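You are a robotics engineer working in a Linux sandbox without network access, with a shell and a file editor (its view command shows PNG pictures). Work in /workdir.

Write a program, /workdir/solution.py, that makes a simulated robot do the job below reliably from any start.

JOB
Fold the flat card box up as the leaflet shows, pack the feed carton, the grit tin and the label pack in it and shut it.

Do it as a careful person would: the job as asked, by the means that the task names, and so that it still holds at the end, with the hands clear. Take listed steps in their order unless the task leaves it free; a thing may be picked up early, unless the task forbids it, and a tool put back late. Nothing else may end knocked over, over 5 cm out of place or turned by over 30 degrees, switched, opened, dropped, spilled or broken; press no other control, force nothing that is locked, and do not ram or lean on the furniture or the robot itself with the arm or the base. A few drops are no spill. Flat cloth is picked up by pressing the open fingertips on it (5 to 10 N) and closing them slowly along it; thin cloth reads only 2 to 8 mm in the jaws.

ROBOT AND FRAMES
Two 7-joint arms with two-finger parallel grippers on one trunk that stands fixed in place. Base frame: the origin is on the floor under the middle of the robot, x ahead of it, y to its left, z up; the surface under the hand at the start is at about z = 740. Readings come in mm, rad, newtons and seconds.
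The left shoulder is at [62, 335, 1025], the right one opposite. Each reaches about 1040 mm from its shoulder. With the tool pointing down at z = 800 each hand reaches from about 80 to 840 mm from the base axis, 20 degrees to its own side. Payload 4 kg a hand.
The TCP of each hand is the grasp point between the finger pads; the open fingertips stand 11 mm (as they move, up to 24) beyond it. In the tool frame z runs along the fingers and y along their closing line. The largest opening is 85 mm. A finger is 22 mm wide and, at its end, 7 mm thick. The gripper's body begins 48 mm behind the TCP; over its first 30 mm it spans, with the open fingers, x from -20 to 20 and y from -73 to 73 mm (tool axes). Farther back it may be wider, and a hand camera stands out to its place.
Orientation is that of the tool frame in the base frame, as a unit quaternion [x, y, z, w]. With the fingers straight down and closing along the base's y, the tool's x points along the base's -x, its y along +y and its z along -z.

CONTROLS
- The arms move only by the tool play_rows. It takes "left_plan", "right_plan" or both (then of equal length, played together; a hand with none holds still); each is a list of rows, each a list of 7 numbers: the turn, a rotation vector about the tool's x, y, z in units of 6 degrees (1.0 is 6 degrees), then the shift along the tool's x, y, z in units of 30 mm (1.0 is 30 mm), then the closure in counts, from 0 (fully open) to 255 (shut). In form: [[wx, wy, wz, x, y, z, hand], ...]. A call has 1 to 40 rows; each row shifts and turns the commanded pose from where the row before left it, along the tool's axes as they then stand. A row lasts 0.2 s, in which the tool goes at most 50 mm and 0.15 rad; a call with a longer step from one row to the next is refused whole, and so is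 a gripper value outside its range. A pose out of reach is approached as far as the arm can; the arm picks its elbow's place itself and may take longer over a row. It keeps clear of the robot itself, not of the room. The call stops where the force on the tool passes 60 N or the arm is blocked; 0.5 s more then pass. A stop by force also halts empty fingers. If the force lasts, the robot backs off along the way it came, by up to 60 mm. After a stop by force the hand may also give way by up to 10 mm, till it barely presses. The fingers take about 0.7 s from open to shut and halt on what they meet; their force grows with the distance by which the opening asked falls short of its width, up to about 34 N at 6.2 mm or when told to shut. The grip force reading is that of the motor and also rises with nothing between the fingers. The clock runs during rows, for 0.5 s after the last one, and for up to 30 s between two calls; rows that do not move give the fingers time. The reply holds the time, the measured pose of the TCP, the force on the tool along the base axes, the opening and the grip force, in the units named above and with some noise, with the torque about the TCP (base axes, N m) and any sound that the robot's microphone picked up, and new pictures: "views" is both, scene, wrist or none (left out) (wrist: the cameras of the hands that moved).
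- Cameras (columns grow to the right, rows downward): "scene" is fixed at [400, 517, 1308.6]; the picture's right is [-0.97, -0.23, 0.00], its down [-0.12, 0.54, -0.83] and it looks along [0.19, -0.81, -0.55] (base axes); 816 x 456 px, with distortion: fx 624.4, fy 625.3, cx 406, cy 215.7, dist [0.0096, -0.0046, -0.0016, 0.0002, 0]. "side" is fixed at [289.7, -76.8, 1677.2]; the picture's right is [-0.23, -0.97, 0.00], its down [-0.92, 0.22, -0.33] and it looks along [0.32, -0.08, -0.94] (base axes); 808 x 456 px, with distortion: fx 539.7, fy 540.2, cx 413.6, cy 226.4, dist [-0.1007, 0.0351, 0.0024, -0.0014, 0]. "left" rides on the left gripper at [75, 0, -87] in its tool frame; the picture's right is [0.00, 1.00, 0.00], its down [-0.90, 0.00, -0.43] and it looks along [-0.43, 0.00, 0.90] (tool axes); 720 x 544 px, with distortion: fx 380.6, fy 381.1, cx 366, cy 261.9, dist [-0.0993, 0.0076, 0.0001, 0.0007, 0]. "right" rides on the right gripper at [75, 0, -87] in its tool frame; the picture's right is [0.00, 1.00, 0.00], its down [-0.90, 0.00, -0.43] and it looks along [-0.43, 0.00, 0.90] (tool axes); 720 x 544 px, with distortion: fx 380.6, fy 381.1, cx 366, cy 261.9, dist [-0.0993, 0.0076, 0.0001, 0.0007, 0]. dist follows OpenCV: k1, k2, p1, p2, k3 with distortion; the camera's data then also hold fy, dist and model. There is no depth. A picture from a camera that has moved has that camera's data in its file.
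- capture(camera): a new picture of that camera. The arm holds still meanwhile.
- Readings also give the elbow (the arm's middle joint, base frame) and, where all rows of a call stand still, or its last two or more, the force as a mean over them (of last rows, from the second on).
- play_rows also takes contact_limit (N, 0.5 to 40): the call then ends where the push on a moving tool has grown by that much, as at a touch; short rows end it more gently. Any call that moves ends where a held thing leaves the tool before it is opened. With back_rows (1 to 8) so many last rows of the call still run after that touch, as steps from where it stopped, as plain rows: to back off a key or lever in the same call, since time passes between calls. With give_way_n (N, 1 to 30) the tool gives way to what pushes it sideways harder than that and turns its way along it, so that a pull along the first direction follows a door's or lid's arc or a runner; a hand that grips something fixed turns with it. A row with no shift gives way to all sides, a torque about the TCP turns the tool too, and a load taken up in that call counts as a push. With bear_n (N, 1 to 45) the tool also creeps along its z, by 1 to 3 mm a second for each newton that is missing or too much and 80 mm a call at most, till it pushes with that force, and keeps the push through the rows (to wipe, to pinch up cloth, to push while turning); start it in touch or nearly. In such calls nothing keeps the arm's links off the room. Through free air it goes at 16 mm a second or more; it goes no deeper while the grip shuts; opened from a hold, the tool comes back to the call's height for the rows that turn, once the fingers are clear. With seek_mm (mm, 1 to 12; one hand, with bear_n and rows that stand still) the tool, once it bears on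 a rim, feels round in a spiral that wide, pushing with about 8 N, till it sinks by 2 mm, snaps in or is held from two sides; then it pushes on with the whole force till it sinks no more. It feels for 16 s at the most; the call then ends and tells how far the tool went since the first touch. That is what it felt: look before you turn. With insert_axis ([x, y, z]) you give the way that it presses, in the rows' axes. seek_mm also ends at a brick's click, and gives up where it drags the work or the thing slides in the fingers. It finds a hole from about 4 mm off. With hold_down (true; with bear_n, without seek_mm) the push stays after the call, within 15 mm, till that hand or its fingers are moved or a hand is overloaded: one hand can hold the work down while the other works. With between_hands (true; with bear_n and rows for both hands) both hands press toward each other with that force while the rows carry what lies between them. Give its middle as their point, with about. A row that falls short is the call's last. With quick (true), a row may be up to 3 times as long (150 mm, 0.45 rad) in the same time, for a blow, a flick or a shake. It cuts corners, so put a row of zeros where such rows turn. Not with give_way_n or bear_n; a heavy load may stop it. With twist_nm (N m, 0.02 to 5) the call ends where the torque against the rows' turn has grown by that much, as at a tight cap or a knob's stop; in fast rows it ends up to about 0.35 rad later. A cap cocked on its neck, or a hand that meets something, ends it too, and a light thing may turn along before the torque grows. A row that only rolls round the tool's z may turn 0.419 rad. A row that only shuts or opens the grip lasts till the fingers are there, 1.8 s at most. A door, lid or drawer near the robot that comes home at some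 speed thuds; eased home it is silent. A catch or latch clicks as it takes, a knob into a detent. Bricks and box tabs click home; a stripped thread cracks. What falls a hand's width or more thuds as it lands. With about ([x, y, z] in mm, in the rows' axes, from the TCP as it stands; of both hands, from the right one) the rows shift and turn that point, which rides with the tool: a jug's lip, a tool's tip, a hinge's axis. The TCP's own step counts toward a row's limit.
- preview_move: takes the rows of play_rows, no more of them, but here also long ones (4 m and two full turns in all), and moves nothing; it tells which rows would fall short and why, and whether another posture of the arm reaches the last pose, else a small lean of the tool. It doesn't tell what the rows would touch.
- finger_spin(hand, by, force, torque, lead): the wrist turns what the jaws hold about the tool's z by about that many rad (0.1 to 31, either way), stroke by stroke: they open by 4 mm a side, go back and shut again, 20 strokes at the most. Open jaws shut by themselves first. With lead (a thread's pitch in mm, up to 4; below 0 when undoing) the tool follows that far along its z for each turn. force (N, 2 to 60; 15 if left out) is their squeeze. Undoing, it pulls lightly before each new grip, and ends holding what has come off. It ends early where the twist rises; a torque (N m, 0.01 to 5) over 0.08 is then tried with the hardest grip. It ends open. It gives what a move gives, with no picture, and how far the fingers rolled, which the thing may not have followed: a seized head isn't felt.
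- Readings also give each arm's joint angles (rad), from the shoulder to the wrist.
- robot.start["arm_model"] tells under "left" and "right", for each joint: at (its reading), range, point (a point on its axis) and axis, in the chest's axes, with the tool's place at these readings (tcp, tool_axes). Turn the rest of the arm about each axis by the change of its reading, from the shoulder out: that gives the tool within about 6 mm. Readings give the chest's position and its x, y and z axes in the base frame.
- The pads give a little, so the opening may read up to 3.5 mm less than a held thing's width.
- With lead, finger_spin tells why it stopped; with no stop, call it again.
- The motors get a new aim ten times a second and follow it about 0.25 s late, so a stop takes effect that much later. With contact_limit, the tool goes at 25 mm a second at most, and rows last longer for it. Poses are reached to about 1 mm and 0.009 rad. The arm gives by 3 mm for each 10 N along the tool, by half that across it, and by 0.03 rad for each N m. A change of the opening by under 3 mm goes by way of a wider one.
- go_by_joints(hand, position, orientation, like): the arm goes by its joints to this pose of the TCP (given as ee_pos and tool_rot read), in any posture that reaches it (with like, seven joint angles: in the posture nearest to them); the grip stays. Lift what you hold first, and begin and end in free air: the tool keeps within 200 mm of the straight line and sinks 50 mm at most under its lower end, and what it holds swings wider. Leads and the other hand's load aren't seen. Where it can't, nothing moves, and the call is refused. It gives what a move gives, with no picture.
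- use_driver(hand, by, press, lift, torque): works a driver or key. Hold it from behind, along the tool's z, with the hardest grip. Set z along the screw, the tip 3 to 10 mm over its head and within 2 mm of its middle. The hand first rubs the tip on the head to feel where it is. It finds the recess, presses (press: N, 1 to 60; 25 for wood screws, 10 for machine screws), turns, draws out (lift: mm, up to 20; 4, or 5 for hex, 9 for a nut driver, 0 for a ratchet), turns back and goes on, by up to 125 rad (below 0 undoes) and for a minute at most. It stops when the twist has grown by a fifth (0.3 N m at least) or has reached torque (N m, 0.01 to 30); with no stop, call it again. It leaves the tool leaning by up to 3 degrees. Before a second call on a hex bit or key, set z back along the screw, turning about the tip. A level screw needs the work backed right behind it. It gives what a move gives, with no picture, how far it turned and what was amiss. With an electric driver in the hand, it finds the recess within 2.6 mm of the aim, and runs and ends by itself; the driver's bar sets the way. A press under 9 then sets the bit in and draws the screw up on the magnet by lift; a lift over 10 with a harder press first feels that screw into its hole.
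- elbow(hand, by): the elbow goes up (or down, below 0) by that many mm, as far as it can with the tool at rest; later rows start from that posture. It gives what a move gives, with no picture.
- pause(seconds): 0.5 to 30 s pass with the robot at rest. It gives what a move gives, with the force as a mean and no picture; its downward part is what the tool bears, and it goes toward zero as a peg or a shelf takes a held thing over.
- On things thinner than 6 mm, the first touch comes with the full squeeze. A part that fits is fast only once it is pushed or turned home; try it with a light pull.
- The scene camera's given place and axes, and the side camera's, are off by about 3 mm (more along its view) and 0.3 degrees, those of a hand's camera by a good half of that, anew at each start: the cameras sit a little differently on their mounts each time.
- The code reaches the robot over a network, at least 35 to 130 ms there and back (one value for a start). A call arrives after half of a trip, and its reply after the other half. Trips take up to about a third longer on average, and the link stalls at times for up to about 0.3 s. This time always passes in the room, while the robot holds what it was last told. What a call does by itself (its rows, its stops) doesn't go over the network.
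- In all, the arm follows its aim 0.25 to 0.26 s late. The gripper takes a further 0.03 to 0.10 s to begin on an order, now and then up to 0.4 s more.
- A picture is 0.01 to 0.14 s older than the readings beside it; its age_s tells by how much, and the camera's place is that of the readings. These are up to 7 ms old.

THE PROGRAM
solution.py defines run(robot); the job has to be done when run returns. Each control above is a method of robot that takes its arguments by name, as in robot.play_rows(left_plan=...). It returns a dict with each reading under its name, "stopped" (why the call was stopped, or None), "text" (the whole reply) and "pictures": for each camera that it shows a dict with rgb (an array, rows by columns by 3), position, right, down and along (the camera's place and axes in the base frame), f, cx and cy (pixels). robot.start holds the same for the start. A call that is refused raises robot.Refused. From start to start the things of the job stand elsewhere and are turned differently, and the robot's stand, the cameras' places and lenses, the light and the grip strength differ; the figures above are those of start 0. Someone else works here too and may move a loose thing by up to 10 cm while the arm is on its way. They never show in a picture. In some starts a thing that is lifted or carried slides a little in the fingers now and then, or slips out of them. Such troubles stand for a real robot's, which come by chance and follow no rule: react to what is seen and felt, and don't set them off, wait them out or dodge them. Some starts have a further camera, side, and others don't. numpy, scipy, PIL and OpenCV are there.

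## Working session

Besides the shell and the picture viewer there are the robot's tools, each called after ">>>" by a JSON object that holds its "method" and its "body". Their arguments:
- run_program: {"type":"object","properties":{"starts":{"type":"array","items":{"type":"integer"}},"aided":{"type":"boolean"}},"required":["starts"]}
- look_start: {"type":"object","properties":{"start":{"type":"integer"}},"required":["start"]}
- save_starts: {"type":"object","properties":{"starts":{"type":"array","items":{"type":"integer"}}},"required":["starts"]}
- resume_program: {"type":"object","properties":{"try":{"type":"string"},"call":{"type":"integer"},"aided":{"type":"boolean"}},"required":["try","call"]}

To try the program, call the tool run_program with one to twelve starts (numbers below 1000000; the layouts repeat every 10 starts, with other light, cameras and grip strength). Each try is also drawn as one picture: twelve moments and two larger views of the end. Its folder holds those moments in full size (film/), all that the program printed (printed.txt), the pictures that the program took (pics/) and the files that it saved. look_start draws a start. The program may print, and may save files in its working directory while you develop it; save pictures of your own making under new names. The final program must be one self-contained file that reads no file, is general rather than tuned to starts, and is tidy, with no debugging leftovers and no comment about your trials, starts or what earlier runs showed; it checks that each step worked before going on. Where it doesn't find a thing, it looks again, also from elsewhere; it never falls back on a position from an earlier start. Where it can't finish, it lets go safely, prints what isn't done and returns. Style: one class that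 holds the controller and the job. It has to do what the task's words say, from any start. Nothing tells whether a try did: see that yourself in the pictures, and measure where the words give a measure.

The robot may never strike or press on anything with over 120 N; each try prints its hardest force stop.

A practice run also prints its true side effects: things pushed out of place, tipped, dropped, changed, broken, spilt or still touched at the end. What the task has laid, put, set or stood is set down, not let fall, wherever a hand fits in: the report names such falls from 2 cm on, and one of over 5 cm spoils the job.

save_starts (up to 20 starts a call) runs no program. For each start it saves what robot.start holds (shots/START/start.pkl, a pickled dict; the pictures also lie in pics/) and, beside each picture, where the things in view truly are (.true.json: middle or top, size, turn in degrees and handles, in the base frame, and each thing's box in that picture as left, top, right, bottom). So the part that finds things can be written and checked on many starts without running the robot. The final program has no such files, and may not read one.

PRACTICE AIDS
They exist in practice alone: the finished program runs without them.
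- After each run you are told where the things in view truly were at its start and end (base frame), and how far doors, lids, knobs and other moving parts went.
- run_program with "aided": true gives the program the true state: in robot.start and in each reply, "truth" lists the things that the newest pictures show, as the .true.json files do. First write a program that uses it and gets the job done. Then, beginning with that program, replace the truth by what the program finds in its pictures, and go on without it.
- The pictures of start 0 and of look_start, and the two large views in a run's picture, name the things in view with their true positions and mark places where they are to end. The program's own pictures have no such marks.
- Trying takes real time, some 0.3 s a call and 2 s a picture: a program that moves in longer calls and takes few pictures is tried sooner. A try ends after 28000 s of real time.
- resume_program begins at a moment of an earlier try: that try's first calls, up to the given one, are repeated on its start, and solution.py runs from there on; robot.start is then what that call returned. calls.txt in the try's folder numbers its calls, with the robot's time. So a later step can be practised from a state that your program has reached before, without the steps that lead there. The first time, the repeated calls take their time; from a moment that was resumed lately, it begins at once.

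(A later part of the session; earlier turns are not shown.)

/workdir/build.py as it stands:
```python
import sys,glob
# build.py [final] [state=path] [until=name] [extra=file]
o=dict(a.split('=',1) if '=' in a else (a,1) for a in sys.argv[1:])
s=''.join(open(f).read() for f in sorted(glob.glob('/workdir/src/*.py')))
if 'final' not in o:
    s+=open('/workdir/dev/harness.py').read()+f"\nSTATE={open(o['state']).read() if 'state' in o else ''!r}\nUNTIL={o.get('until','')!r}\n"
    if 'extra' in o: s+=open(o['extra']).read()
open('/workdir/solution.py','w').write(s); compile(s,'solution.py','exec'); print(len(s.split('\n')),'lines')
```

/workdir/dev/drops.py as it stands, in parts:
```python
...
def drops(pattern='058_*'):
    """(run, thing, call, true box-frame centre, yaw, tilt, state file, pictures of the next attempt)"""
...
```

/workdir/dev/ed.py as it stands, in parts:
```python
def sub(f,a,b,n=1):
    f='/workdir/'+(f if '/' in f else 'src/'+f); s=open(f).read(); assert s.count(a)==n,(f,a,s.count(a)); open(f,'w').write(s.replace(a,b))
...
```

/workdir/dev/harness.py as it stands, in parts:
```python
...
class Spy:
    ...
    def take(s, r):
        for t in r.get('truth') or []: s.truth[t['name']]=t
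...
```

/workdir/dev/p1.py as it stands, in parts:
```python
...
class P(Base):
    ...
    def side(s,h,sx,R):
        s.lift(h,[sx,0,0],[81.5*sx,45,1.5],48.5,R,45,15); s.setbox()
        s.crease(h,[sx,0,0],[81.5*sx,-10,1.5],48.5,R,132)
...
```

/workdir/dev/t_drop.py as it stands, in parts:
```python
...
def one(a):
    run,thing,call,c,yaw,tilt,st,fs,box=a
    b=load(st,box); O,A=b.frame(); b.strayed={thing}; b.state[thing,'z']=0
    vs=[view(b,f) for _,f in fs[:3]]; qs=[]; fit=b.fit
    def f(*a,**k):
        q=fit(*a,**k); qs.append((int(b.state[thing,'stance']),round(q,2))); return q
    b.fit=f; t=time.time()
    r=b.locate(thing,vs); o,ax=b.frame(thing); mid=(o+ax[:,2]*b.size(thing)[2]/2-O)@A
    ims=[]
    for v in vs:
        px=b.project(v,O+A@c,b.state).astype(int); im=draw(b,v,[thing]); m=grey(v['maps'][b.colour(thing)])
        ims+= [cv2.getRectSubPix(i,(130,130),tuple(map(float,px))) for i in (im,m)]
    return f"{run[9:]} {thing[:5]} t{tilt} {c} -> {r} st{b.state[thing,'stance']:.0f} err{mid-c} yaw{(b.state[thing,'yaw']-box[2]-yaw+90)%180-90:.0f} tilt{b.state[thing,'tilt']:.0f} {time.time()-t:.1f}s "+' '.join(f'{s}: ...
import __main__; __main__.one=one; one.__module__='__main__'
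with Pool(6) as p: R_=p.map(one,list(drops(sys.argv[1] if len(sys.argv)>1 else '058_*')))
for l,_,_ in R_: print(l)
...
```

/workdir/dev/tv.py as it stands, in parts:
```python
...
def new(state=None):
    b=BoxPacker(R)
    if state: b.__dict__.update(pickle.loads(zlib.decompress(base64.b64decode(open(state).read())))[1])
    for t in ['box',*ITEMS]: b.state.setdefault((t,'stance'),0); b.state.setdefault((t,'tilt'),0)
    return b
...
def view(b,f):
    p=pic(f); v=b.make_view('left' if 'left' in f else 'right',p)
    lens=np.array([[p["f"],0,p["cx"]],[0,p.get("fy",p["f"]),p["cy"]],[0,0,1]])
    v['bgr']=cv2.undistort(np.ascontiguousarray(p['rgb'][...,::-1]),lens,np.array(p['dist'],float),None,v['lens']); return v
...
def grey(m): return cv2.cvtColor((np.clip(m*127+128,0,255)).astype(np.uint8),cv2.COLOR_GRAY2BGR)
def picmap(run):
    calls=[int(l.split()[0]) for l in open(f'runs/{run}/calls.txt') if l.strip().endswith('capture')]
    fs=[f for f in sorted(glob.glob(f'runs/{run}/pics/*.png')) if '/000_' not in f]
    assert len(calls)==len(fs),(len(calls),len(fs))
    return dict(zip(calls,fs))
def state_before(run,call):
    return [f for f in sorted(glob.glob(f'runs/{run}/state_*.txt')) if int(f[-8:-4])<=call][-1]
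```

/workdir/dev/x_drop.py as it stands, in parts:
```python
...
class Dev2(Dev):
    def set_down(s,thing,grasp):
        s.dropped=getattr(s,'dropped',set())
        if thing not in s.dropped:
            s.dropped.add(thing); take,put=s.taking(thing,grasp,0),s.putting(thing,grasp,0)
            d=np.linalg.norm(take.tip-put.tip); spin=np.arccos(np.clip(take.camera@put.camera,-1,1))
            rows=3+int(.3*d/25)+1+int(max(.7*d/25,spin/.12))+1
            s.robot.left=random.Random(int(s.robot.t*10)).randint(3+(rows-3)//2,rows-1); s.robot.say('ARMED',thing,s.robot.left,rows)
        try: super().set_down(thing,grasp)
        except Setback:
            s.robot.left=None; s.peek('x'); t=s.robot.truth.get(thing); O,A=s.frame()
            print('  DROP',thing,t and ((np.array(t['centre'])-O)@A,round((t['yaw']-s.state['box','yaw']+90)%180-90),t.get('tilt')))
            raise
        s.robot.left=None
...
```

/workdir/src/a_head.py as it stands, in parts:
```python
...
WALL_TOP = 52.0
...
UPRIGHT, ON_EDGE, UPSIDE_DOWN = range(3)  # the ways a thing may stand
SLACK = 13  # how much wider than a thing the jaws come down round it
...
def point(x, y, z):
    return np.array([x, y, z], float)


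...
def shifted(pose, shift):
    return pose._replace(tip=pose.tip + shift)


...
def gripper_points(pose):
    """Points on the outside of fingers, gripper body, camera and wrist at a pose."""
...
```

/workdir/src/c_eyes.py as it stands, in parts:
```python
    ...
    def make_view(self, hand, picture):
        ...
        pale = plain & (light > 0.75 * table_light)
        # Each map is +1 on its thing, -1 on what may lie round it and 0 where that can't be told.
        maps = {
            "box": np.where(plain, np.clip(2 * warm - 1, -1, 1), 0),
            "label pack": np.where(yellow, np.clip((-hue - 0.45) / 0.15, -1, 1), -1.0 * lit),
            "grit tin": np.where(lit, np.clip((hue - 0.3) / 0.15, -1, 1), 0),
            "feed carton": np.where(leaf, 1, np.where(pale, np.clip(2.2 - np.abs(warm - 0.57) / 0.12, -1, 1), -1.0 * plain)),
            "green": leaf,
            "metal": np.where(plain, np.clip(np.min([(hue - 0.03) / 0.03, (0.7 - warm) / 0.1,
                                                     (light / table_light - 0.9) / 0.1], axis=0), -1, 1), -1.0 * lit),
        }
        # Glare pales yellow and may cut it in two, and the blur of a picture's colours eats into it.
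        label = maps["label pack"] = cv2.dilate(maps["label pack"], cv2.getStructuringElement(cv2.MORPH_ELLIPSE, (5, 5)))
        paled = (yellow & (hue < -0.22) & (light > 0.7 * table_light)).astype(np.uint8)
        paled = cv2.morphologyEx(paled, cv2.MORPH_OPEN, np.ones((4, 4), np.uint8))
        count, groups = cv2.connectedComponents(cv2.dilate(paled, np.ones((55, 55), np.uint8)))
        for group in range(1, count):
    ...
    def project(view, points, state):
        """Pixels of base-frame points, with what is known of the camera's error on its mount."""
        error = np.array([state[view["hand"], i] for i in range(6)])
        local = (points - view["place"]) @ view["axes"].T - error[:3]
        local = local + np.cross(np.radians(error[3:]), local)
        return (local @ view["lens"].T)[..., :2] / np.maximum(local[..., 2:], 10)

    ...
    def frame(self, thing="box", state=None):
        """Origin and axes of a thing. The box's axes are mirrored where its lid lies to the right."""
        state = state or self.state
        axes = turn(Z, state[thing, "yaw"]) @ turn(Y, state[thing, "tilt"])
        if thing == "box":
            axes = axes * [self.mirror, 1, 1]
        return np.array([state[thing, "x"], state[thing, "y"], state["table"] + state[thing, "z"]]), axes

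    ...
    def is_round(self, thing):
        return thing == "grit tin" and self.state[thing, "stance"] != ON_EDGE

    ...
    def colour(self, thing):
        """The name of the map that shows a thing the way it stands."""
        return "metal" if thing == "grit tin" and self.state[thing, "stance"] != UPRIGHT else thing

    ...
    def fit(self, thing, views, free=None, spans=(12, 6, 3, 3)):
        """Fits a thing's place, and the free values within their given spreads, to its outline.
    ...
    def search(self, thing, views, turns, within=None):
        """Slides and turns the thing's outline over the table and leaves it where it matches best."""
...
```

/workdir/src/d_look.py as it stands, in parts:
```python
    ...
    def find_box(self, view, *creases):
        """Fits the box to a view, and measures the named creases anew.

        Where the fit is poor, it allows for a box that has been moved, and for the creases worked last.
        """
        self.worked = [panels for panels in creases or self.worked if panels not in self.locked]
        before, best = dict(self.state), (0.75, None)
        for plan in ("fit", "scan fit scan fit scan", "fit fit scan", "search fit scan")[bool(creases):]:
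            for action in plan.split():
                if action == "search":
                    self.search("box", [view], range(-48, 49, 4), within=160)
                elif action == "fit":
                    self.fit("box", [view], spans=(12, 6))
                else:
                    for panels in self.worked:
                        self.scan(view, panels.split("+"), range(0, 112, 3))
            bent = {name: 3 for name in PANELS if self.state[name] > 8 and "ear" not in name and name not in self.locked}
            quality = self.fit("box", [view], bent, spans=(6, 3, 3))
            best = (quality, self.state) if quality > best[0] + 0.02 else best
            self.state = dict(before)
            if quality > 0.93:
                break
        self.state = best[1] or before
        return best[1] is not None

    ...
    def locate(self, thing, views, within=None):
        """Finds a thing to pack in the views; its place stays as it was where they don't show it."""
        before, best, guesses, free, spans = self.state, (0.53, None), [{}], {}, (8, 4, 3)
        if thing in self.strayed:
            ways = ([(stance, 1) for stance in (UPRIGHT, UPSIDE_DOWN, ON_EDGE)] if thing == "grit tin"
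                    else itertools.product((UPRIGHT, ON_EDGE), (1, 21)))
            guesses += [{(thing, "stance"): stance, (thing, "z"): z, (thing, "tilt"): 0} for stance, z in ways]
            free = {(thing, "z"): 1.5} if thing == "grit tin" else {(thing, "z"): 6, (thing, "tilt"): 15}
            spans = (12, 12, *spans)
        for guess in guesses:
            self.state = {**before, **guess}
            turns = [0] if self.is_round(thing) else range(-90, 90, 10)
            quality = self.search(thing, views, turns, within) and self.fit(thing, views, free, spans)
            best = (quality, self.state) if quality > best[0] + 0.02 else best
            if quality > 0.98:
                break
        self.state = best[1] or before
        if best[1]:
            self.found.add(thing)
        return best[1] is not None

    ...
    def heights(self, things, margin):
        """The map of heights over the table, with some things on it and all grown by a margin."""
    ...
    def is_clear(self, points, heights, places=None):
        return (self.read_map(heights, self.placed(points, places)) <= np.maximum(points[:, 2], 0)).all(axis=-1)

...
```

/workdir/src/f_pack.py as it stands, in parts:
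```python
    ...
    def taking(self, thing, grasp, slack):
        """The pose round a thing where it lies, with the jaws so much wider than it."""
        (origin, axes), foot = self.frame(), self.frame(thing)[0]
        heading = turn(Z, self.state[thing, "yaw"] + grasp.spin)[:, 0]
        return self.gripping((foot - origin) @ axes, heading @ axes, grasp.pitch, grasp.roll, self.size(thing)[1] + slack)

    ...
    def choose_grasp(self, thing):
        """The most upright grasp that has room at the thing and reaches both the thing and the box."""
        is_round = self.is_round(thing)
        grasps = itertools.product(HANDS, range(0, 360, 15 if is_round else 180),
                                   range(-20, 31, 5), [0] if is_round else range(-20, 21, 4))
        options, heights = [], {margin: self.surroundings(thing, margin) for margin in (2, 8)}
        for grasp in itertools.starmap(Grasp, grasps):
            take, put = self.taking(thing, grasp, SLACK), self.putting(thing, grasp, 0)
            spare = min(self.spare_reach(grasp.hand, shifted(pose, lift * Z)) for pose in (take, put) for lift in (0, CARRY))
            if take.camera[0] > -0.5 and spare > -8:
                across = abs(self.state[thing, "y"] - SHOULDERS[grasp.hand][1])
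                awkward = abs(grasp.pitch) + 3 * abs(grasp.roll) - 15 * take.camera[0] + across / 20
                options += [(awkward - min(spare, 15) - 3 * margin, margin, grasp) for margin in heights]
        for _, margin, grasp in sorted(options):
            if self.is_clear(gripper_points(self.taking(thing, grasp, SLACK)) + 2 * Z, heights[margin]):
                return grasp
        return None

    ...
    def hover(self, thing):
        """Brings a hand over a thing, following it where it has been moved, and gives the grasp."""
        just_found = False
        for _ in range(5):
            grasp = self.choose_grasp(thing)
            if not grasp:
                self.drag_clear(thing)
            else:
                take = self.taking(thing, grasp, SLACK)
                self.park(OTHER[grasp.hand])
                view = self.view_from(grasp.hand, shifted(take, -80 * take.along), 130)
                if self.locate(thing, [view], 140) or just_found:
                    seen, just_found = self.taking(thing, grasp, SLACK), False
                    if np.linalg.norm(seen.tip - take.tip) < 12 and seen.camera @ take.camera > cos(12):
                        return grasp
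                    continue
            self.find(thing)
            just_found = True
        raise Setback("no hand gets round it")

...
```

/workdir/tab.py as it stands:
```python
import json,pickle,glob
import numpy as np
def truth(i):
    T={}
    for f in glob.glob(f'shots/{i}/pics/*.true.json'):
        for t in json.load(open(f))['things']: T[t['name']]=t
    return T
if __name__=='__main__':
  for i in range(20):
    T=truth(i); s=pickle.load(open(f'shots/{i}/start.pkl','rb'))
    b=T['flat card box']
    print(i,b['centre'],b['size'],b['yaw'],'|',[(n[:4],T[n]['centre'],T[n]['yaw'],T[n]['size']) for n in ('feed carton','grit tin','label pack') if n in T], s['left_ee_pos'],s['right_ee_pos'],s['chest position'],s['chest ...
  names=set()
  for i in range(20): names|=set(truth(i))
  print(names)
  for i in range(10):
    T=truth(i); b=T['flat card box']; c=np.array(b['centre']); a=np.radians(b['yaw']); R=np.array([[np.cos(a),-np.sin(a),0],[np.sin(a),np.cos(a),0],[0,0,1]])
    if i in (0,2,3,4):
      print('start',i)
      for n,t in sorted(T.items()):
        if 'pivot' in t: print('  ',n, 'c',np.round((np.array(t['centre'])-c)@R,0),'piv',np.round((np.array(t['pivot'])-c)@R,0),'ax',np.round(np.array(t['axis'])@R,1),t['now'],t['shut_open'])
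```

```bash
cd /workdir && cat > dev/t_m.py <<'E'
exec(open('dev/tv.py').read())
ims=[]
for a in sys.argv[1:]:
    run,c=a.split(':'); c=int(c); pm=picmap(run); b=new(state_before(run,c)); L=open(f'runs/{run}/log.txt').read().split('\n')
    box=[l for l in L if ' look ' in l and int(l.split()[0])<=c][-1]; b.state.update(zip([('box',k) for k in ('x','y','yaw')],np.array(re.search(r'\[(.*?)\]',box)[1].split(),float)))
    v=view(b,pm[min(pm,key=lambda k:abs(k-c))]); O,A=b.frame(); px=b.project(v,O+A@point(30,-10,20),b.state)
    g=grey(v['maps']['metal']); g[v['maps']['green']>0]=(0,160,0)
    ims.append(np.vstack([cv2.getRectSubPix(i,(260,260),tuple(map(float,px))) for i in (v['bgr'],g)]))
cv2.imwrite('pics/s.png',np.hstack(ims))
E
python3 dev/t_m.py 059_start74:303 059_start74:305 059_start74:311 059_start74:357 059_start76:303 059_start76:295
show(){ awk -v a=$2 -v b=$3 '$1>=a && $1<=b' runs/059_start$1/log.txt | grep -E "locate $4|grasp \(|grasp G|way|pick_up|RETREAT|truth|place" | sed -E 's/ +/ /g; s/\(\[[^)]*\)//; s/Grasp//; s/Setback: //; s/fl\[[^]]*\] y[-0-9]* t0//' | cut -c1-150; }; echo 73; show 73 272 335 grit; echo 76; show 76 392 411 label; echo 79; show 79 279 430 grit | head -32
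```

```text
73
286 locate grit tin True q0.48 [ 577.7 -133.4 2. -0.7 0. 0. ]  [ 47.8 -13.2 2. ]
288 grasp (hand='right', spin=45, pitch=25, roll=0)
288 way [-14.7 -2.8 0. ]
297 truth  fe[-25.8 -26.3 11.8] y-1 t0 gr[ 49.1 -13.3 11.8] y-11 t0 la[258.2 54.6 8.8] y81 t0
301 truth  fe[-25.8 -26.3 11.8] y-1 t0 gr[ 36.5 -16.6 11.8] y-11 t0 la[258.2 54.6 8.8] y81 t0
303 truth  fe[-26.8 -26.5 11.8] y-1 t0 gr[ 35.5 -16.8 11.8] y-11 t0 la[258.2 54.6 8.8] y81 t0
309 locate grit tin True q1.00 [ 564.7 -133.6 2.1 -0.7 0. 0. ]  [ 34.8 -16. 2.1]
309 grasp (hand='right', spin=45, pitch=30, roll=0)
312 locate grit tin True q1.00 [ 564.4 -133. 3.2 0. 0. 0. ]  [ 34.6 -16.6 3.2]
313 pick_up r tip[24.5 -8.4 35.1] d[1.4 0.3 0.6] F[-0.4 0.2 0. ] g62.6
314 pick_up r tip[ 27.4 -10.9 26.4] d[-7.1 5.8 16.2] F[ 0.4 -0.2 1.6] g62.6
314 RETREAT <run_path>.the fingers came down on something
329 locate grit tin True q0.84 [ 565.3 -132.1 3.2 -0.1 0. 0. ]  [ 35. -16.8 3.2]
331 grasp (hand='right', spin=45, pitch=25, roll=0)
333 locate grit tin True q1.00 [ 564.6 -132.2 3.8 -0.6 0. 0. ]  [ 34.1 -16.3 3.8]
334 pick_up r tip[23.8 -9.3 35.5] d[-0.5 0.5 0.1] F[-0.3 0.1 -0.4] g63.3
335 pick_up r tip[ 27.8 -11.3 25.5] d[-6.3 5.1 15.5] F[-1.1 -0.3 0. ] g63.3
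335 RETREAT <run_path>.the fingers came down on something
76
405 locate label pack True q0.82 [606. -68.4 3.1 -1. 1.8 1. ]  [ 78. 113.7 3.1]
407 grasp (hand='right', spin=0, pitch=-10, roll=-4)
409 locate label pack True q1.00 [606.9 -68.2 3.7 -1. 1.3 1. ]  [ 79. 114. 3.7]
410 pick_up r tip[ 83.3 117.2 35.4] d[ 0.2 -0.2 -0.8] F[ 0.2 -0.2 0.4] g30.6
411 pick_up r tip[ 81.1 113.3 19.4] d[ 1.9 -0.7 10.7] F[-1. -0.1 -0.1] g30.6
411 RETREAT <run_path>.the fingers came down on something
79
293 locate grit tin False q-1.00 [660.1 -39.6 0. 0.7 0. 0. ]  [129.3 -23.1 0. ]
295 grasp (hand='right', spin=0, pitch=0, roll=0)
297 locate grit tin False q-1.00 [660.1 -39.6 0. 0.7 0. 0. ]  [129.1 -22.5 0. ]
300 locate grit tin True q0.55 [637.6 -88.3 0. 0.7 0. 0. ]  [107.9 26.9 0. ]
300 grasp (hand='right', spin=0, pitch=-5, roll=0)
303 locate grit tin False q0.38 [637.6 -88.3 0. 0.7 0. 0. ]  [107.9 26.9 0. ]
304 pick_up r tip[109.7 25.5 31.4] d[-0.6 -1.3 1. ] F[0.1 0.1 0.3] g62.5
305 pick_up r tip[107.9 27. 2.6] d[0. 0.1 0.1] F[-0.1 -0.1 0.4] g62.5
306 pick_up r tip[107.5 26.7 3. ] d[-0.3 -0.2 0.5] F[ 0.7 0.3 -0.9] g53.5
307 pick_up r tip[107.4 26.7 1.3] d[-0.3 -0.1 0.7] F[-0.2 0.2 0.3] g42.5
308 pick_up r tip[108.3 26.8 1.2] d[ 0.7 -0. 2.8] F[ 0.4 -0.1 3.3] g10.4
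308 RETREAT <run_path>.the jaws haven't got it
323 locate grit tin False q0.52 [637.6 -88.3 0. 0.7 0. 1. ]  [113.7 27.3 0. ]
325 grasp (hand='right', spin=0, pitch=0, roll=0)
327 locate grit tin False q-1.00 [637.6 -88.3 0. 0.7 0. 1. ]  [114. 27.3 0. ]
330 locate grit tin False q0.50 [637.6 -88.3 0. 0.7 0. 1. ]  [114. 27.3 0. ]
333 locate grit tin True q0.65 [764.6 52.8 0.1 -90.5 0. 1. ]  [ 238.9 -115.6 0.1]
333 grasp (hand='left', spin=0, pitch=0, roll=-16)
338 locate grit tin True q0.56 [774.6 79.4 0.2 -89.9 0. 1. ]  [ 248.5 -142.3 0.2]
338 place packing None
341 locate grit tin False q0.55 [774.6 79.4 0.2 -89.9 0. 1. ]  [ 248.5 -142.3 0.2]
344 locate grit tin True q0.65 [764.7 53.1 0.3 -90.6 0. 1. ]  [ 239. -116. 0.3]
344 grasp (hand='left', spin=0, pitch=0, roll=-16)
349 locate grit tin True q0.50 [774.6 79.2 0.4 -90.4 0. 1. ]  [ 248.6 -142.2 0.4]
349 place packing None
352 locate grit tin False q0.55 [774.6 79.2 0.4 -90.4 0. 1. ]  [ 248.6 -142.2 0.4]
355 locate grit tin True q0.70 [764.6 53.5 0.5 -90.7 0. 1. ]  [ 239. -116.3 0.5]
355 RETREAT <run_path>.no hand gets round it
370 locate grit tin False q0.52 [764.6 53.5 0.5 -90.7 0. 1. ]  [ 238.7 -116.2 0.5]
372 locate grit tin False q-1.00 [524. -59.5 3. -0.8 0. 1. ]  [0. 0. 3.]
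373 grasp (hand='left', spin=0, pitch=0, roll=-16)
377 locate grit tin True q0.58 [773.9 -1.5 0.5 -90.2 0. 1. ]  [249.1 -61.5 0.5]
```

View /workdir/pics/s.png

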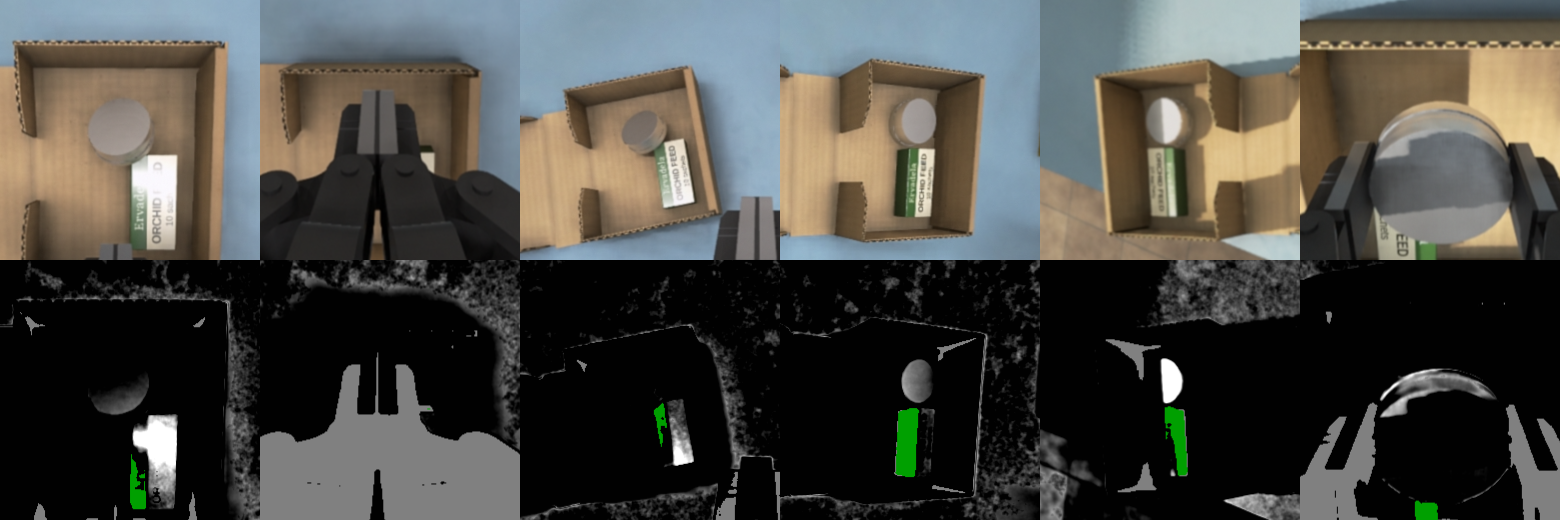

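```bash
cd /workdir && show(){ awk -v a=$2 -v b=$3 '$1>=a && $1<=b' runs/059_start$1/log.txt | grep -E "locate $4|grasp G|pick_up" | sed -E 's/ +/ /g; s/\(\[[^)]*\)//; s/Grasp//' | cut -c1-130; }; show 75 260 290 grit; python3 - <<'E'
exec(open('dev/ed.py').read())
between('c_eyes.py','''            "metal": ''','''        }
        # Glare''','''            "metal": np.where(plain & (light > 0.45 * table_light),
                              np.clip(np.minimum((hue - 0.025) / 0.025, 3 - np.abs(warm - 0.43) / 0.11), -1, 1), -1.0 * lit),
''')
between('d_look.py','''        before, best, guesses, free, spans =''','''        self.state = best[1] or before
        if best[1]:''','''        before, best, guesses, free, spans = self.state, (0.53, None), [{}], {}, (8, 4, 3)
        if thing in self.strayed:
            # It may lie on the table, on another thing or across a wall, and on any side.
            stances = (UPRIGHT, ON_EDGE, UPSIDE_DOWN) if thing == "grit tin" else (UPRIGHT, ON_EDGE)
            ways = [(stance, 1) for stance in stances] + [(UPRIGHT, 21), (UPRIGHT, WALL_TOP)]
            guesses += [{(thing, "stance"): stance, (thing, "z"): z, (thing, "tilt"): 0} for stance, z in ways]
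            free = {(thing, "z"): 1.5} if thing == "grit tin" else {(thing, "z"): 6, (thing, "tilt"): 15}
            spans = (12, 12, *spans)
        for guess in guesses:
            self.state = {**before, **guess}
            turns = [0] if self.is_round(thing) else range(-90, 90, 10)
            quality = self.search(thing, views, turns, within) and self.fit(thing, views, free, spans)
            if quality > max(best[0] + 0.02, 0.72 * (self.colour(thing) == "metal")):
                best = quality, self.state
            if best[0] > 0.98:
                break
''')
sub('f_pack.py','''            if self.is_clear(gripper_points(self.taking(thing, grasp, SLACK)) + 2 * Z, heights[margin]):
''','''            take = self.taking(thing, grasp, SLACK)
            coming = [gripper_points(shifted(take, -back * take.along)) + 2 * Z for back in (0, 12, 24)]
            span = take.gap / 2 * np.cross(take.along, take.camera)
            between = take.tip + 12 * Z + np.linspace(-span, span, 16)
            if self.is_clear(np.vstack([*coming, between]), heights[margin]):
''')
sub('dev/t_drop.py',"vs=[view(b,f) for _,f in fs[:3]]","vs=[view(b,f) for _,f in (fs[:3] if run<'059' else fs[1:5])]")
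sub('dev/t_drop.py',"    for v in vs:\n","    for v in vs[:3]:\n")
sub('dev/t_drop.py',"list(drops(sys.argv[1] if len(sys.argv)>1 else '058_*'))","[d for d in drops(sys.argv[1]) if (d[5] or d[3][2]>10) and (len(sys.argv)<3 or sys.argv[2] in d[1])]")
sub('dev/t_drop.py',"Pool(6)","Pool(2)")
sub('dev/t_drop.py',"+' '.join(f'{s}:{q}' for s,q in qs)","+' '.join(f'{s}:{q}' for s,q in qs if q>.4)")
sub('dev/t_drop.py'," {time.time()-t:.1f}s","")
E
python3 dev/t_drop.py '05[89]_*' grit;  python3 dev/t_drop.py '059_*' l | cut -c1-110
```

```text
274 locate grit tin False q0.54 [738.8 82.5 0. -0.1 0. 0. ]  [190.8 168. 0. ]
276 grasp (hand='left', spin=0, pitch=5, roll=0)
278 locate grit tin False q-1.00 [738.8 82.5 0. -0.1 0. 0. ]  [191.3 168.8 0. ]
280 locate grit tin True q0.85 [630.2 -24.1 1.1 -91. 0. 1. ]  [93.8 51.9 1.1]
280 grasp (hand='right', spin=0, pitch=0, roll=0)
283 locate grit tin False q-1.00 [630.2 -24.1 1.1 -91. 0. 1. ]  [93.8 51.9 1.1]
284 pick_up r tip[93.9 50.9 31.4] d[ 0.1 -1. 0.8] F[0.4 0. 0.7] g31.0
285 pick_up r tip[93.7 51.1 3.2] d[-0.1 -0.8 0.6] F[-0.5 0. 1.1] g31.0
286 pick_up r tip[93.3 51.2 3. ] d[-0.4 -0.8 0.4] F[-1.1 -0.2 1.5] g23.3
287 pick_up r tip[93.9 52. 2.9] d[0.2 0. 0.6] F[ 0.4 -0.2 0.1] g21.1
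60 grit  t180 [153.5  34.9   8.9] -> True st2 err[-1.4 -0.3  1.5] yaw24 tilt0 2:0.81
61 grit  t180 [22.2 30.9 11.8] -> True st2 err[ 0.2 -1.8 -0.7] yaw8 tilt0 2:0.99
66 grit  t180 [37.9 29.6 11.9] -> True st2 err[-0.3 -0.2 -0.3] yaw59 tilt0 1:0.51 2:0.92 0:0.53 0:0.52
67 grit  t91 [92.4  1.9 25. ] -> True st1 err[1.  0.1 0.1] yaw8 tilt0 1:0.82
69 grit  t83 [41.4 -4.1 26.8] -> True st1 err[ 2.9  0.6 -1.4] yaw-2 tilt0 1:0.9
70 grit  t97 [99.2 -5.4 24.9] -> True st1 err[ 1.1 -0.9 -0.3] yaw9 tilt0 1:0.81
72 grit  t180 [ 121.8 -144.1    9.1] -> True st2 err[-1.6  1.1  1.1] yaw51 tilt0 2:0.97 0:0.52
73 grit  t0 [ 48.  -13.5  11.8] -> True st0 err[-0.1  0.3 -0.8] yaw-1 tilt0 0:0.89 0:0.89 1:0.84 0:0.58
74 grit  t153 [29.  -3.1 21.9] -> False st0 err[194.2 -10.4 -12.9] yaw66 tilt0 1:0.41 2:0.63 0:0.46 0:0.47
75 grit  t90 [92.9 46.9 24.8] -> True st1 err[ 0.7 -0.9 -0. ] yaw1 tilt0 1:0.87 0:0.5
76 grit  t180 [150.9  30.2   9.1] -> True st2 err[-2.4 -0.7  1.4] yaw52 tilt0 1:0.63 2:0.85 0:0.5
78 grit  t83 [104.9 -20.7  23.8] -> True st1 err[-3.7  0.9  0.8] yaw4 tilt0 1:0.91 0:0.46 0:0.5
79 grit  t1 [ 83.5 -10.3  59. ] -> True st0 err[-0.7  0.8  0.6] yaw86 tilt0 0:0.96
71 label t32 [45.5 31.7 37.8] -> True st0 err[-2.7  3.  -0.6] yaw0 tilt28 0:0.69 0:0.7 0:0.7
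72 label t40 [57.6 11.  42.1] -> True st0 err[-1.2 -0.4 -0.3] yaw-1 tilt31 0:0.84 0:0.83 0:0.82 0:0.82
73 label t4 [90.1 35.  59.8] -> True st1 err[ 34.  27. -46.] yaw47 tilt-1 0:0.59 0:0.59 1:1.0
74 label t90 [ 3.2 32.6 15.9] -> True st1 err[-0.6 -0.9  2.6] yaw0 tilt-1 0:0.69 0:0.7 1:0.98
76 label t90 [ 79.2 113.7  16.1] -> True st1 err[-0.9  0.2 -0. ] yaw-0 tilt2 0:0.61 0:0.61 1:0.82
77 label t0 [14.2 34.  12. ] -> True st0 err[-0.6 -0.   1.5] yaw1 tilt-1 0:0.77 0:0.77
78 label t0 [10.4 29.  11.8] -> True st0 err[-0.1 -1.2  0.8] yaw0 tilt-2 0:0.78 0:0.78
79 label t71 [84.1 87.2 39. ] -> True st1 err[-15.2  12.8 -20.8] yaw13 tilt2 0:0.78 0:0.77 1:1.0
```

```bash
cd /workdir && timeout 550 python3 dev/mock.py 0 1 2 3 4 5 6 7 8 9 2>&1 | grep -E "layout|Grasp|Not done|Setback|packing \[|rror" | sed -E "s/Grasp//; s/ +/ /g" | cut -c1-70 | paste - - - - | sed -E "s/hand=|spin=|pitch=|roll=|\[[^]]*\]?|feed |grit | pack//g"; python3 build.py extra=dev/x_drop.py; cp -r src keep/src_060
```

```text
layout 0	 carton ('left', 0, 0, 0) 	 tin ('right', 345, 0, 0) 	 label ('right', 0, 0, 0) 
layout 1	 carton ('left', 0, 0, -8) 	 tin ('left', 0, 0, 0) 	 label ('right', 180, 15, 0) 
layout 2	 carton ('left', 180, 0, 0) 	 label ('left', 180, -15, 20) 
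layout 3	 carton ('left', 0, 0, 0) 	 tin ('left', 15, 0, 0) 	 label ('right', 180, 0, 16) 
layout 4	 carton ('left', 0, 0, 0) 	 tin ('right', 15, 15, 0) 	 label ('right', 0, 0, 0) 
layout 5	 carton ('left', 0, 0, 0) 	 tin ('left', 0, 5, 0) 	 label ('right', 0, 0, 0) 
layout 6	 carton ('left', 0, 0, 8) 	 tin ('right', 15, 20, 0) 	 label ('right', 0, 0, 0) 
layout 7	 carton ('left', 0, 0, 0) 	 label ('left', 0, 0, 12) 
layout 8	 carton ('left', 0, 0, 0) 	 label ('right', 0, 10, 0) 
layout 9	 carton ('left', 0, 0, 0) 	 label ('right', 0, 0, 0) 
1549 lines
```

>>> {"method": "run_program", "body": {"starts": [80,82,83,84,85,86,87,89], "aided": true}}

```text
start 80: the program ran to its end; ended at 873 s after 430 calls; force stops 0; side effects: grit tin was let fall 4 cm into its place; picture: runs/060_start80/film.png
truly, at the start (base frame, mm): flat card box middle [523.0, -253.0, 741.0], turned -3.0 degrees; feed carton middle [643.0, 53.0, 749.0], turned 148.0 degrees; flat card box inside top [523.0, -251.0, 743.0], turned -3.0 degrees; grit tin middle [704.0, -104.0, 749.0], turned -10.0 degrees; label pack middle [714.0, -265.0, 749.0], turned -71.0 degrees; flat card box lid flap middle [536.0, 20.0, 741.0], turned to 0.0 degrees (shut 90.0, open 0.0); flat card box inner wall middle [516.0, -404.0, 741.0], turned to 0.0 degrees (shut 90.0, open 0.0); flat card box left lid wing middle [437.0, -58.0, 741.0], turned to 0.0 degrees (shut 90.0, open 0.0); flat card box wall top middle [517.0, -377.0, 741.0], turned to -0.0 degrees (shut 90.0, open 0.0); flat card box front wall middle [518.0, -349.0, 741.0], turned to -0.0 degrees (shut 90.0, open 0.0); flat card box lid middle [532.0, -66.0, 741.0], turned to -0.0 degrees (shut 90.0, open 0.0);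 flat card box left front ear middle [412.0, -345.0, 741.0], turned to -0.0 degrees (shut 90.0, open 0.0); flat card box right front ear middle [624.0, -355.0, 741.0], turned to -0.0 degrees (shut 90.0, open 0.0); flat card box left back ear middle [422.0, -152.0, 741.0], turned to 0.0 degrees (shut 90.0, open 0.0); flat card box right lid wing middle [628.0, -68.0, 741.0], turned to 0.0 degrees (shut 90.0, open 0.0); flat card box back wall middle [528.0, -157.0, 741.0], turned to -0.0 degrees (shut 90.0, open 0.0)
truly, at the end (base frame, mm): flat card box middle [440.0, -158.0, 741.0], turned -12.0 degrees; feed carton middle [408.0, -179.0, 752.0], turned 168.0 degrees; flat card box inside top [440.0, -157.0, 743.0], turned -12.0 degrees; grit tin middle [483.0, -184.0, 767.0], turned -9.0 degrees; label pack middle [446.0, -130.0, 752.0], turned 168.0 degrees; flat card box wall top middle [425.0, -225.0, 791.0], turned to 88.0 degrees (shut 90.0, open 0.0); flat card box left front ear middle [374.0, -214.0, 766.0], turned to 89.6 degrees (shut 90.0, open 0.0); flat card box lid flap middle [427.0, -217.0, 775.0], turned to 88.4 degrees (shut 90.0, open 0.0); flat card box front wall middle [424.0, -228.0, 766.0], turned to 89.4 degrees (shut 90.0, open 0.0); flat card box inner wall middle [426.0, -221.0, 767.0], turned to 91.2 degrees (shut 90.0, open 0.0); flat card box right front ear middle [477.0, -236.0, 766.0], turned to 89.6 degrees (shut 90.0, open 0.0); flat card box left lid wing middle [366.0, -139.0, 774.0], turned to 92.3 degrees (shut 90.0, open 0.0); flat card box lid middle [441.0, -151.0, 793.0], turned to 90.9 degrees (shut 90.0, open 0.0); flat card box left side middle [360.0, -141.0, 766.0], turned to 89.2 degrees (shut 90.0, open 0.0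); flat card box left back ear middle [401.0, -80.0, 766.0], turned to 89.4 degrees (shut 90.0, open 0.0); flat card box back wall middle [455.0, -87.0, 766.0], turned to 87.3 degrees (shut 90.0, open 0.0)
truly, parts that move: flat card box lid flap turns from 90 (shut) to 0 (open) degrees: 0 at the start, 0 to 120.8 on the way, 88.4 at the end; flat card box inner wall turns from 90 (shut) to 0 (open) degrees: 0 at the start, 0 to 143.9 on the way, 91.2 at the end; flat card box left lid wing turns from 90 (shut) to 0 (open) degrees: 0 at the start, 0 to 161.2 on the way, 92.3 at the end; flat card box wall top turns from 90 (shut) to 0 (open) degrees: -0 at the start, -0 to 89.9 on the way, 88 at the end; flat card box front wall turns from 90 (shut) to 0 (open) degrees: -0 at the start, -0.1 to 90.6 on the way, 89.4 at the end; flat card box lid turns from 90 (shut) to 0 (open) degrees: -0 at the start, -0.3 to 91.1 on the way, 90.9 at the end; flat card box left front ear turns from 90 (shut) to 0 (open) degrees: -0 at the start, -21.8 to 150.7 on the way, 89.6 at the end; flat card box right front ear turns from 90 (shut) to 0 (open) degrees: -0 at the start, -11.5 to 150.5 on the way, 89.6 at the end
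  DROP feed carton (array([-22.2,  -5.7,  12. ]), -2, 0)
Setback in packing the feed carton: INDUCED: the held thing left the tool
  at call 241
Setback in packing the grit tin: the jaws haven't got it
  at call 282
  DROP grit tin (array([42.5, -7.3, 27. ]), -70, 83)
Setback in packing the grit tin: INDUCED: the held thing left the tool
  at call 309
  DROP label pack (array([ 1.5, 38.1, 12. ]), 17, 180)
Setback in packing the label pack: INDUCED: the held thing left the tool
  at call 351
The box is folded, packed and shut.
calls 430 t 872.5

start 82: the program ran to its end; ended at 1115 s after 536 calls; force stops 0; side effects: kit feed on the floor; kit feed was dropped, not set down; picture: runs/060_start82/film.png
truly, at the start (base frame, mm): flat card box middle [658.0, -100.0, 741.0], turned -178.0 degrees; feed carton middle [669.0, 166.0, 749.0], turned 99.0 degrees; flat card box inside top [658.0, -102.0, 743.0], turned -178.0 degrees; grit tin middle [774.0, 182.0, 749.0], turned 176.0 degrees; label pack middle [832.0, 28.0, 749.0], turned 89.0 degrees; flat card box inner wall middle [653.0, 51.0, 741.0], turned to 0.0 degrees (shut 90.0, open 0.0); flat card box right front ear middle [549.0, -6.0, 741.0], turned to -0.0 degrees (shut 90.0, open 0.0); flat card box right back ear middle [555.0, -199.0, 741.0], turned to 0.0 degrees (shut 90.0, open 0.0); flat card box right side middle [551.0, -103.0, 741.0], turned to -0.0 degrees (shut 90.0, open 0.0); flat card box wall top middle [654.0, 24.0, 741.0], turned to -0.0 degrees (shut 90.0, open 0.0); flat card box right lid wing middle [568.0, -293.0, 741.0], turned to 0.0 degrees (shut 90.0, open 0.0); flat card box front wall middle [655.0, -4.0, 741.0], turned to -0.0 degrees (shut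 90.0, open 0.0); red tray middle [640.0, 465.0, 760.0], turned -90.0 degrees; flat card box back wall middle [660.0, -196.0, 741.0], turned to -0.0 degrees (shut 90.0, open 0.0); flat card box lid middle [663.0, -287.0, 741.0], turned to 0.0 degrees (shut 90.0, open 0.0); flat card box left front ear middle [761.0, 1.0, 741.0], turned to -0.0 degrees (shut 90.0, open 0.0)
truly, at the end (base frame, mm): flat card box middle [552.0, -34.0, 741.0], turned -165.0 degrees; feed carton middle [232.0, -257.0, 9.0], turned -113.0 degrees; flat card box inside top [552.0, -36.0, 743.0], turned -165.0 degrees; grit tin middle [588.0, -2.0, 752.0], turned 146.0 degrees; label pack middle [558.0, -62.0, 752.0], turned 15.0 degrees; flat card box wall top middle [533.0, 32.0, 791.0], turned to 79.3 degrees (shut 90.0, open 0.0); flat card box front wall middle [533.0, 35.0, 766.0], turned to 89.5 degrees (shut 90.0, open 0.0); flat card box lid flap middle [536.0, 24.0, 772.0], turned to 87.6 degrees (shut 90.0, open 0.0); flat card box inner wall middle [534.0, 28.0, 768.0], turned to 99.8 degrees (shut 90.0, open 0.0); flat card box right lid wing middle [479.0, -58.0, 773.0], turned to 90.3 degrees (shut 90.0, open 0.0); flat card box lid middle [554.0, -41.0, 791.0], turned to 92.0 degrees (shut 90.0, open 0.0); flat card box right side middle [473.0, -56.0, 766.0], turned to 89.2 degrees (shut 90.0, open 0.0); flat card box right back ear middle [518.0, -114.0, 766.0], turned to 89.4 degrees (shut 90.0, open 0.0); flat card box back wall middle [571.0, -104.0, 766.0], turned to 87.4 degrees (shut 90.0, open 0.0); flat card box left lid wing middle [627.0, -17.0, 773.0], turned to 90.9 degrees (shut 90.0, open 0.0); flat card box left back ear middle [622.0, -86.0, 766.0],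 turned to 89.4 degrees (shut 90.0, open 0.0)
truly, parts that move: flat card box inner wall turns from 90 (shut) to 0 (open) degrees: 0 at the start, 0 to 146.7 on the way, 99.8 at the end; flat card box right front ear turns from 90 (shut) to 0 (open) degrees: -0 at the start, -12.2 to 150.9 on the way, 89.6 at the end; flat card box right back ear turns from 90 (shut) to 0 (open) degrees: 0 at the start, -12.1 to 172 on the way, 89.4 at the end; flat card box right side turns from 90 (shut) to 0 (open) degrees: -0 at the start, -0 to 140.4 on the way, 89.2 at the end; flat card box wall top turns from 90 (shut) to 0 (open) degrees: -0 at the start, -0 to 82.5 on the way, 79.3 at the end; flat card box right lid wing turns from 90 (shut) to 0 (open) degrees: 0 at the start, 0 to 158 on the way, 90.3 at the end; flat card box front wall turns from 90 (shut) to 0 (open) degrees: -0 at the start, -0.2 to 91.6 on the way, 89.5 at the end; flat card box back wall turns from 90 (shut) to 0 (open) degrees: -0 at the start, -1 to 90.6 on the way, 87.4 at the end
  DROP feed carton (array([ 50.2, -43.7,  43. ]), 13, 86)
Setback in packing the feed carton: INDUCED: the held thing left the tool
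  at call 220
Setback in packing the feed carton: nothing to bear on
  at call 264
Setback in packing the feed carton: it doesn't lie at its spot
  at call 334
Setback in packing the feed carton: the feed carton isn't in sight
  at call 372
Setback in packing the feed carton: the feed carton isn't in sight
  at call 410
FAILED packing the feed carton
  DROP grit tin (array([ 147.6, -114.9,    9. ]), -51, 180)
Setback in packing the grit tin: INDUCED: the held thing left the tool
  at call 425
  DROP label pack (array([149.9,  24.8,   9. ]), 48, 0)
Setback in packing the label pack: INDUCED: the held thing left the tool
  at call 470
The box is folded, packed and shut.
calls 536 t 1114.8

start 83: the program ran to its end; ended at 1034 s after 512 calls; force stops 0; side effects: kit feed was dropped, not set down; kit labels was dropped, not set down; feed carton was let fall 6 cm into its place; label pack was let fall 6 cm into its place; picture: runs/060_start83/film.png
truly, at the start (base frame, mm): flat card box middle [645.0, -249.0, 741.0], turned -176.0 degrees; feed carton middle [709.0, 132.0, 749.0], turned 33.0 degrees; flat card box inside top [645.0, -250.0, 743.0], turned -176.0 degrees; grit tin middle [650.0, 24.0, 749.0], turned 1.0 degrees; label pack middle [797.0, -161.0, 749.0], turned 92.0 degrees; flat card box right side middle [539.0, -255.0, 741.0], turned to -0.0 degrees (shut 90.0, open 0.0); flat card box right back ear middle [545.0, -351.0, 741.0], turned to 0.0 degrees (shut 90.0, open 0.0); flat card box right front ear middle [533.0, -158.0, 741.0], turned to -0.0 degrees (shut 90.0, open 0.0); flat card box inner wall middle [636.0, -97.0, 741.0], turned to 0.0 degrees (shut 90.0, open 0.0); red tray middle [540.0, 365.0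, 760.0], turned -90.0 degrees; flat card box wall top middle [637.0, -125.0, 741.0], turned to -0.0 degrees (shut 90.0, open 0.0); flat card box back wall middle [651.0, -345.0, 741.0], turned to -0.0 degrees (shut 90.0, open 0.0); flat card box front wall middle [639.0, -153.0, 741.0], turned to -0.0 degrees (shut 90.0, open 0.0); flat card box right lid wing middle [562.0, -445.0, 741.0], turned to 0.0 degrees (shut 90.0, open 0.0); flat card box lid middle [657.0, -436.0, 741.0], turned to 0.0 degrees (shut 90.0, open 0.0); flat card box left side middle [751.0, -242.0, 741.0], turned to -0.0 degrees (shut 90.0, open 0.0)
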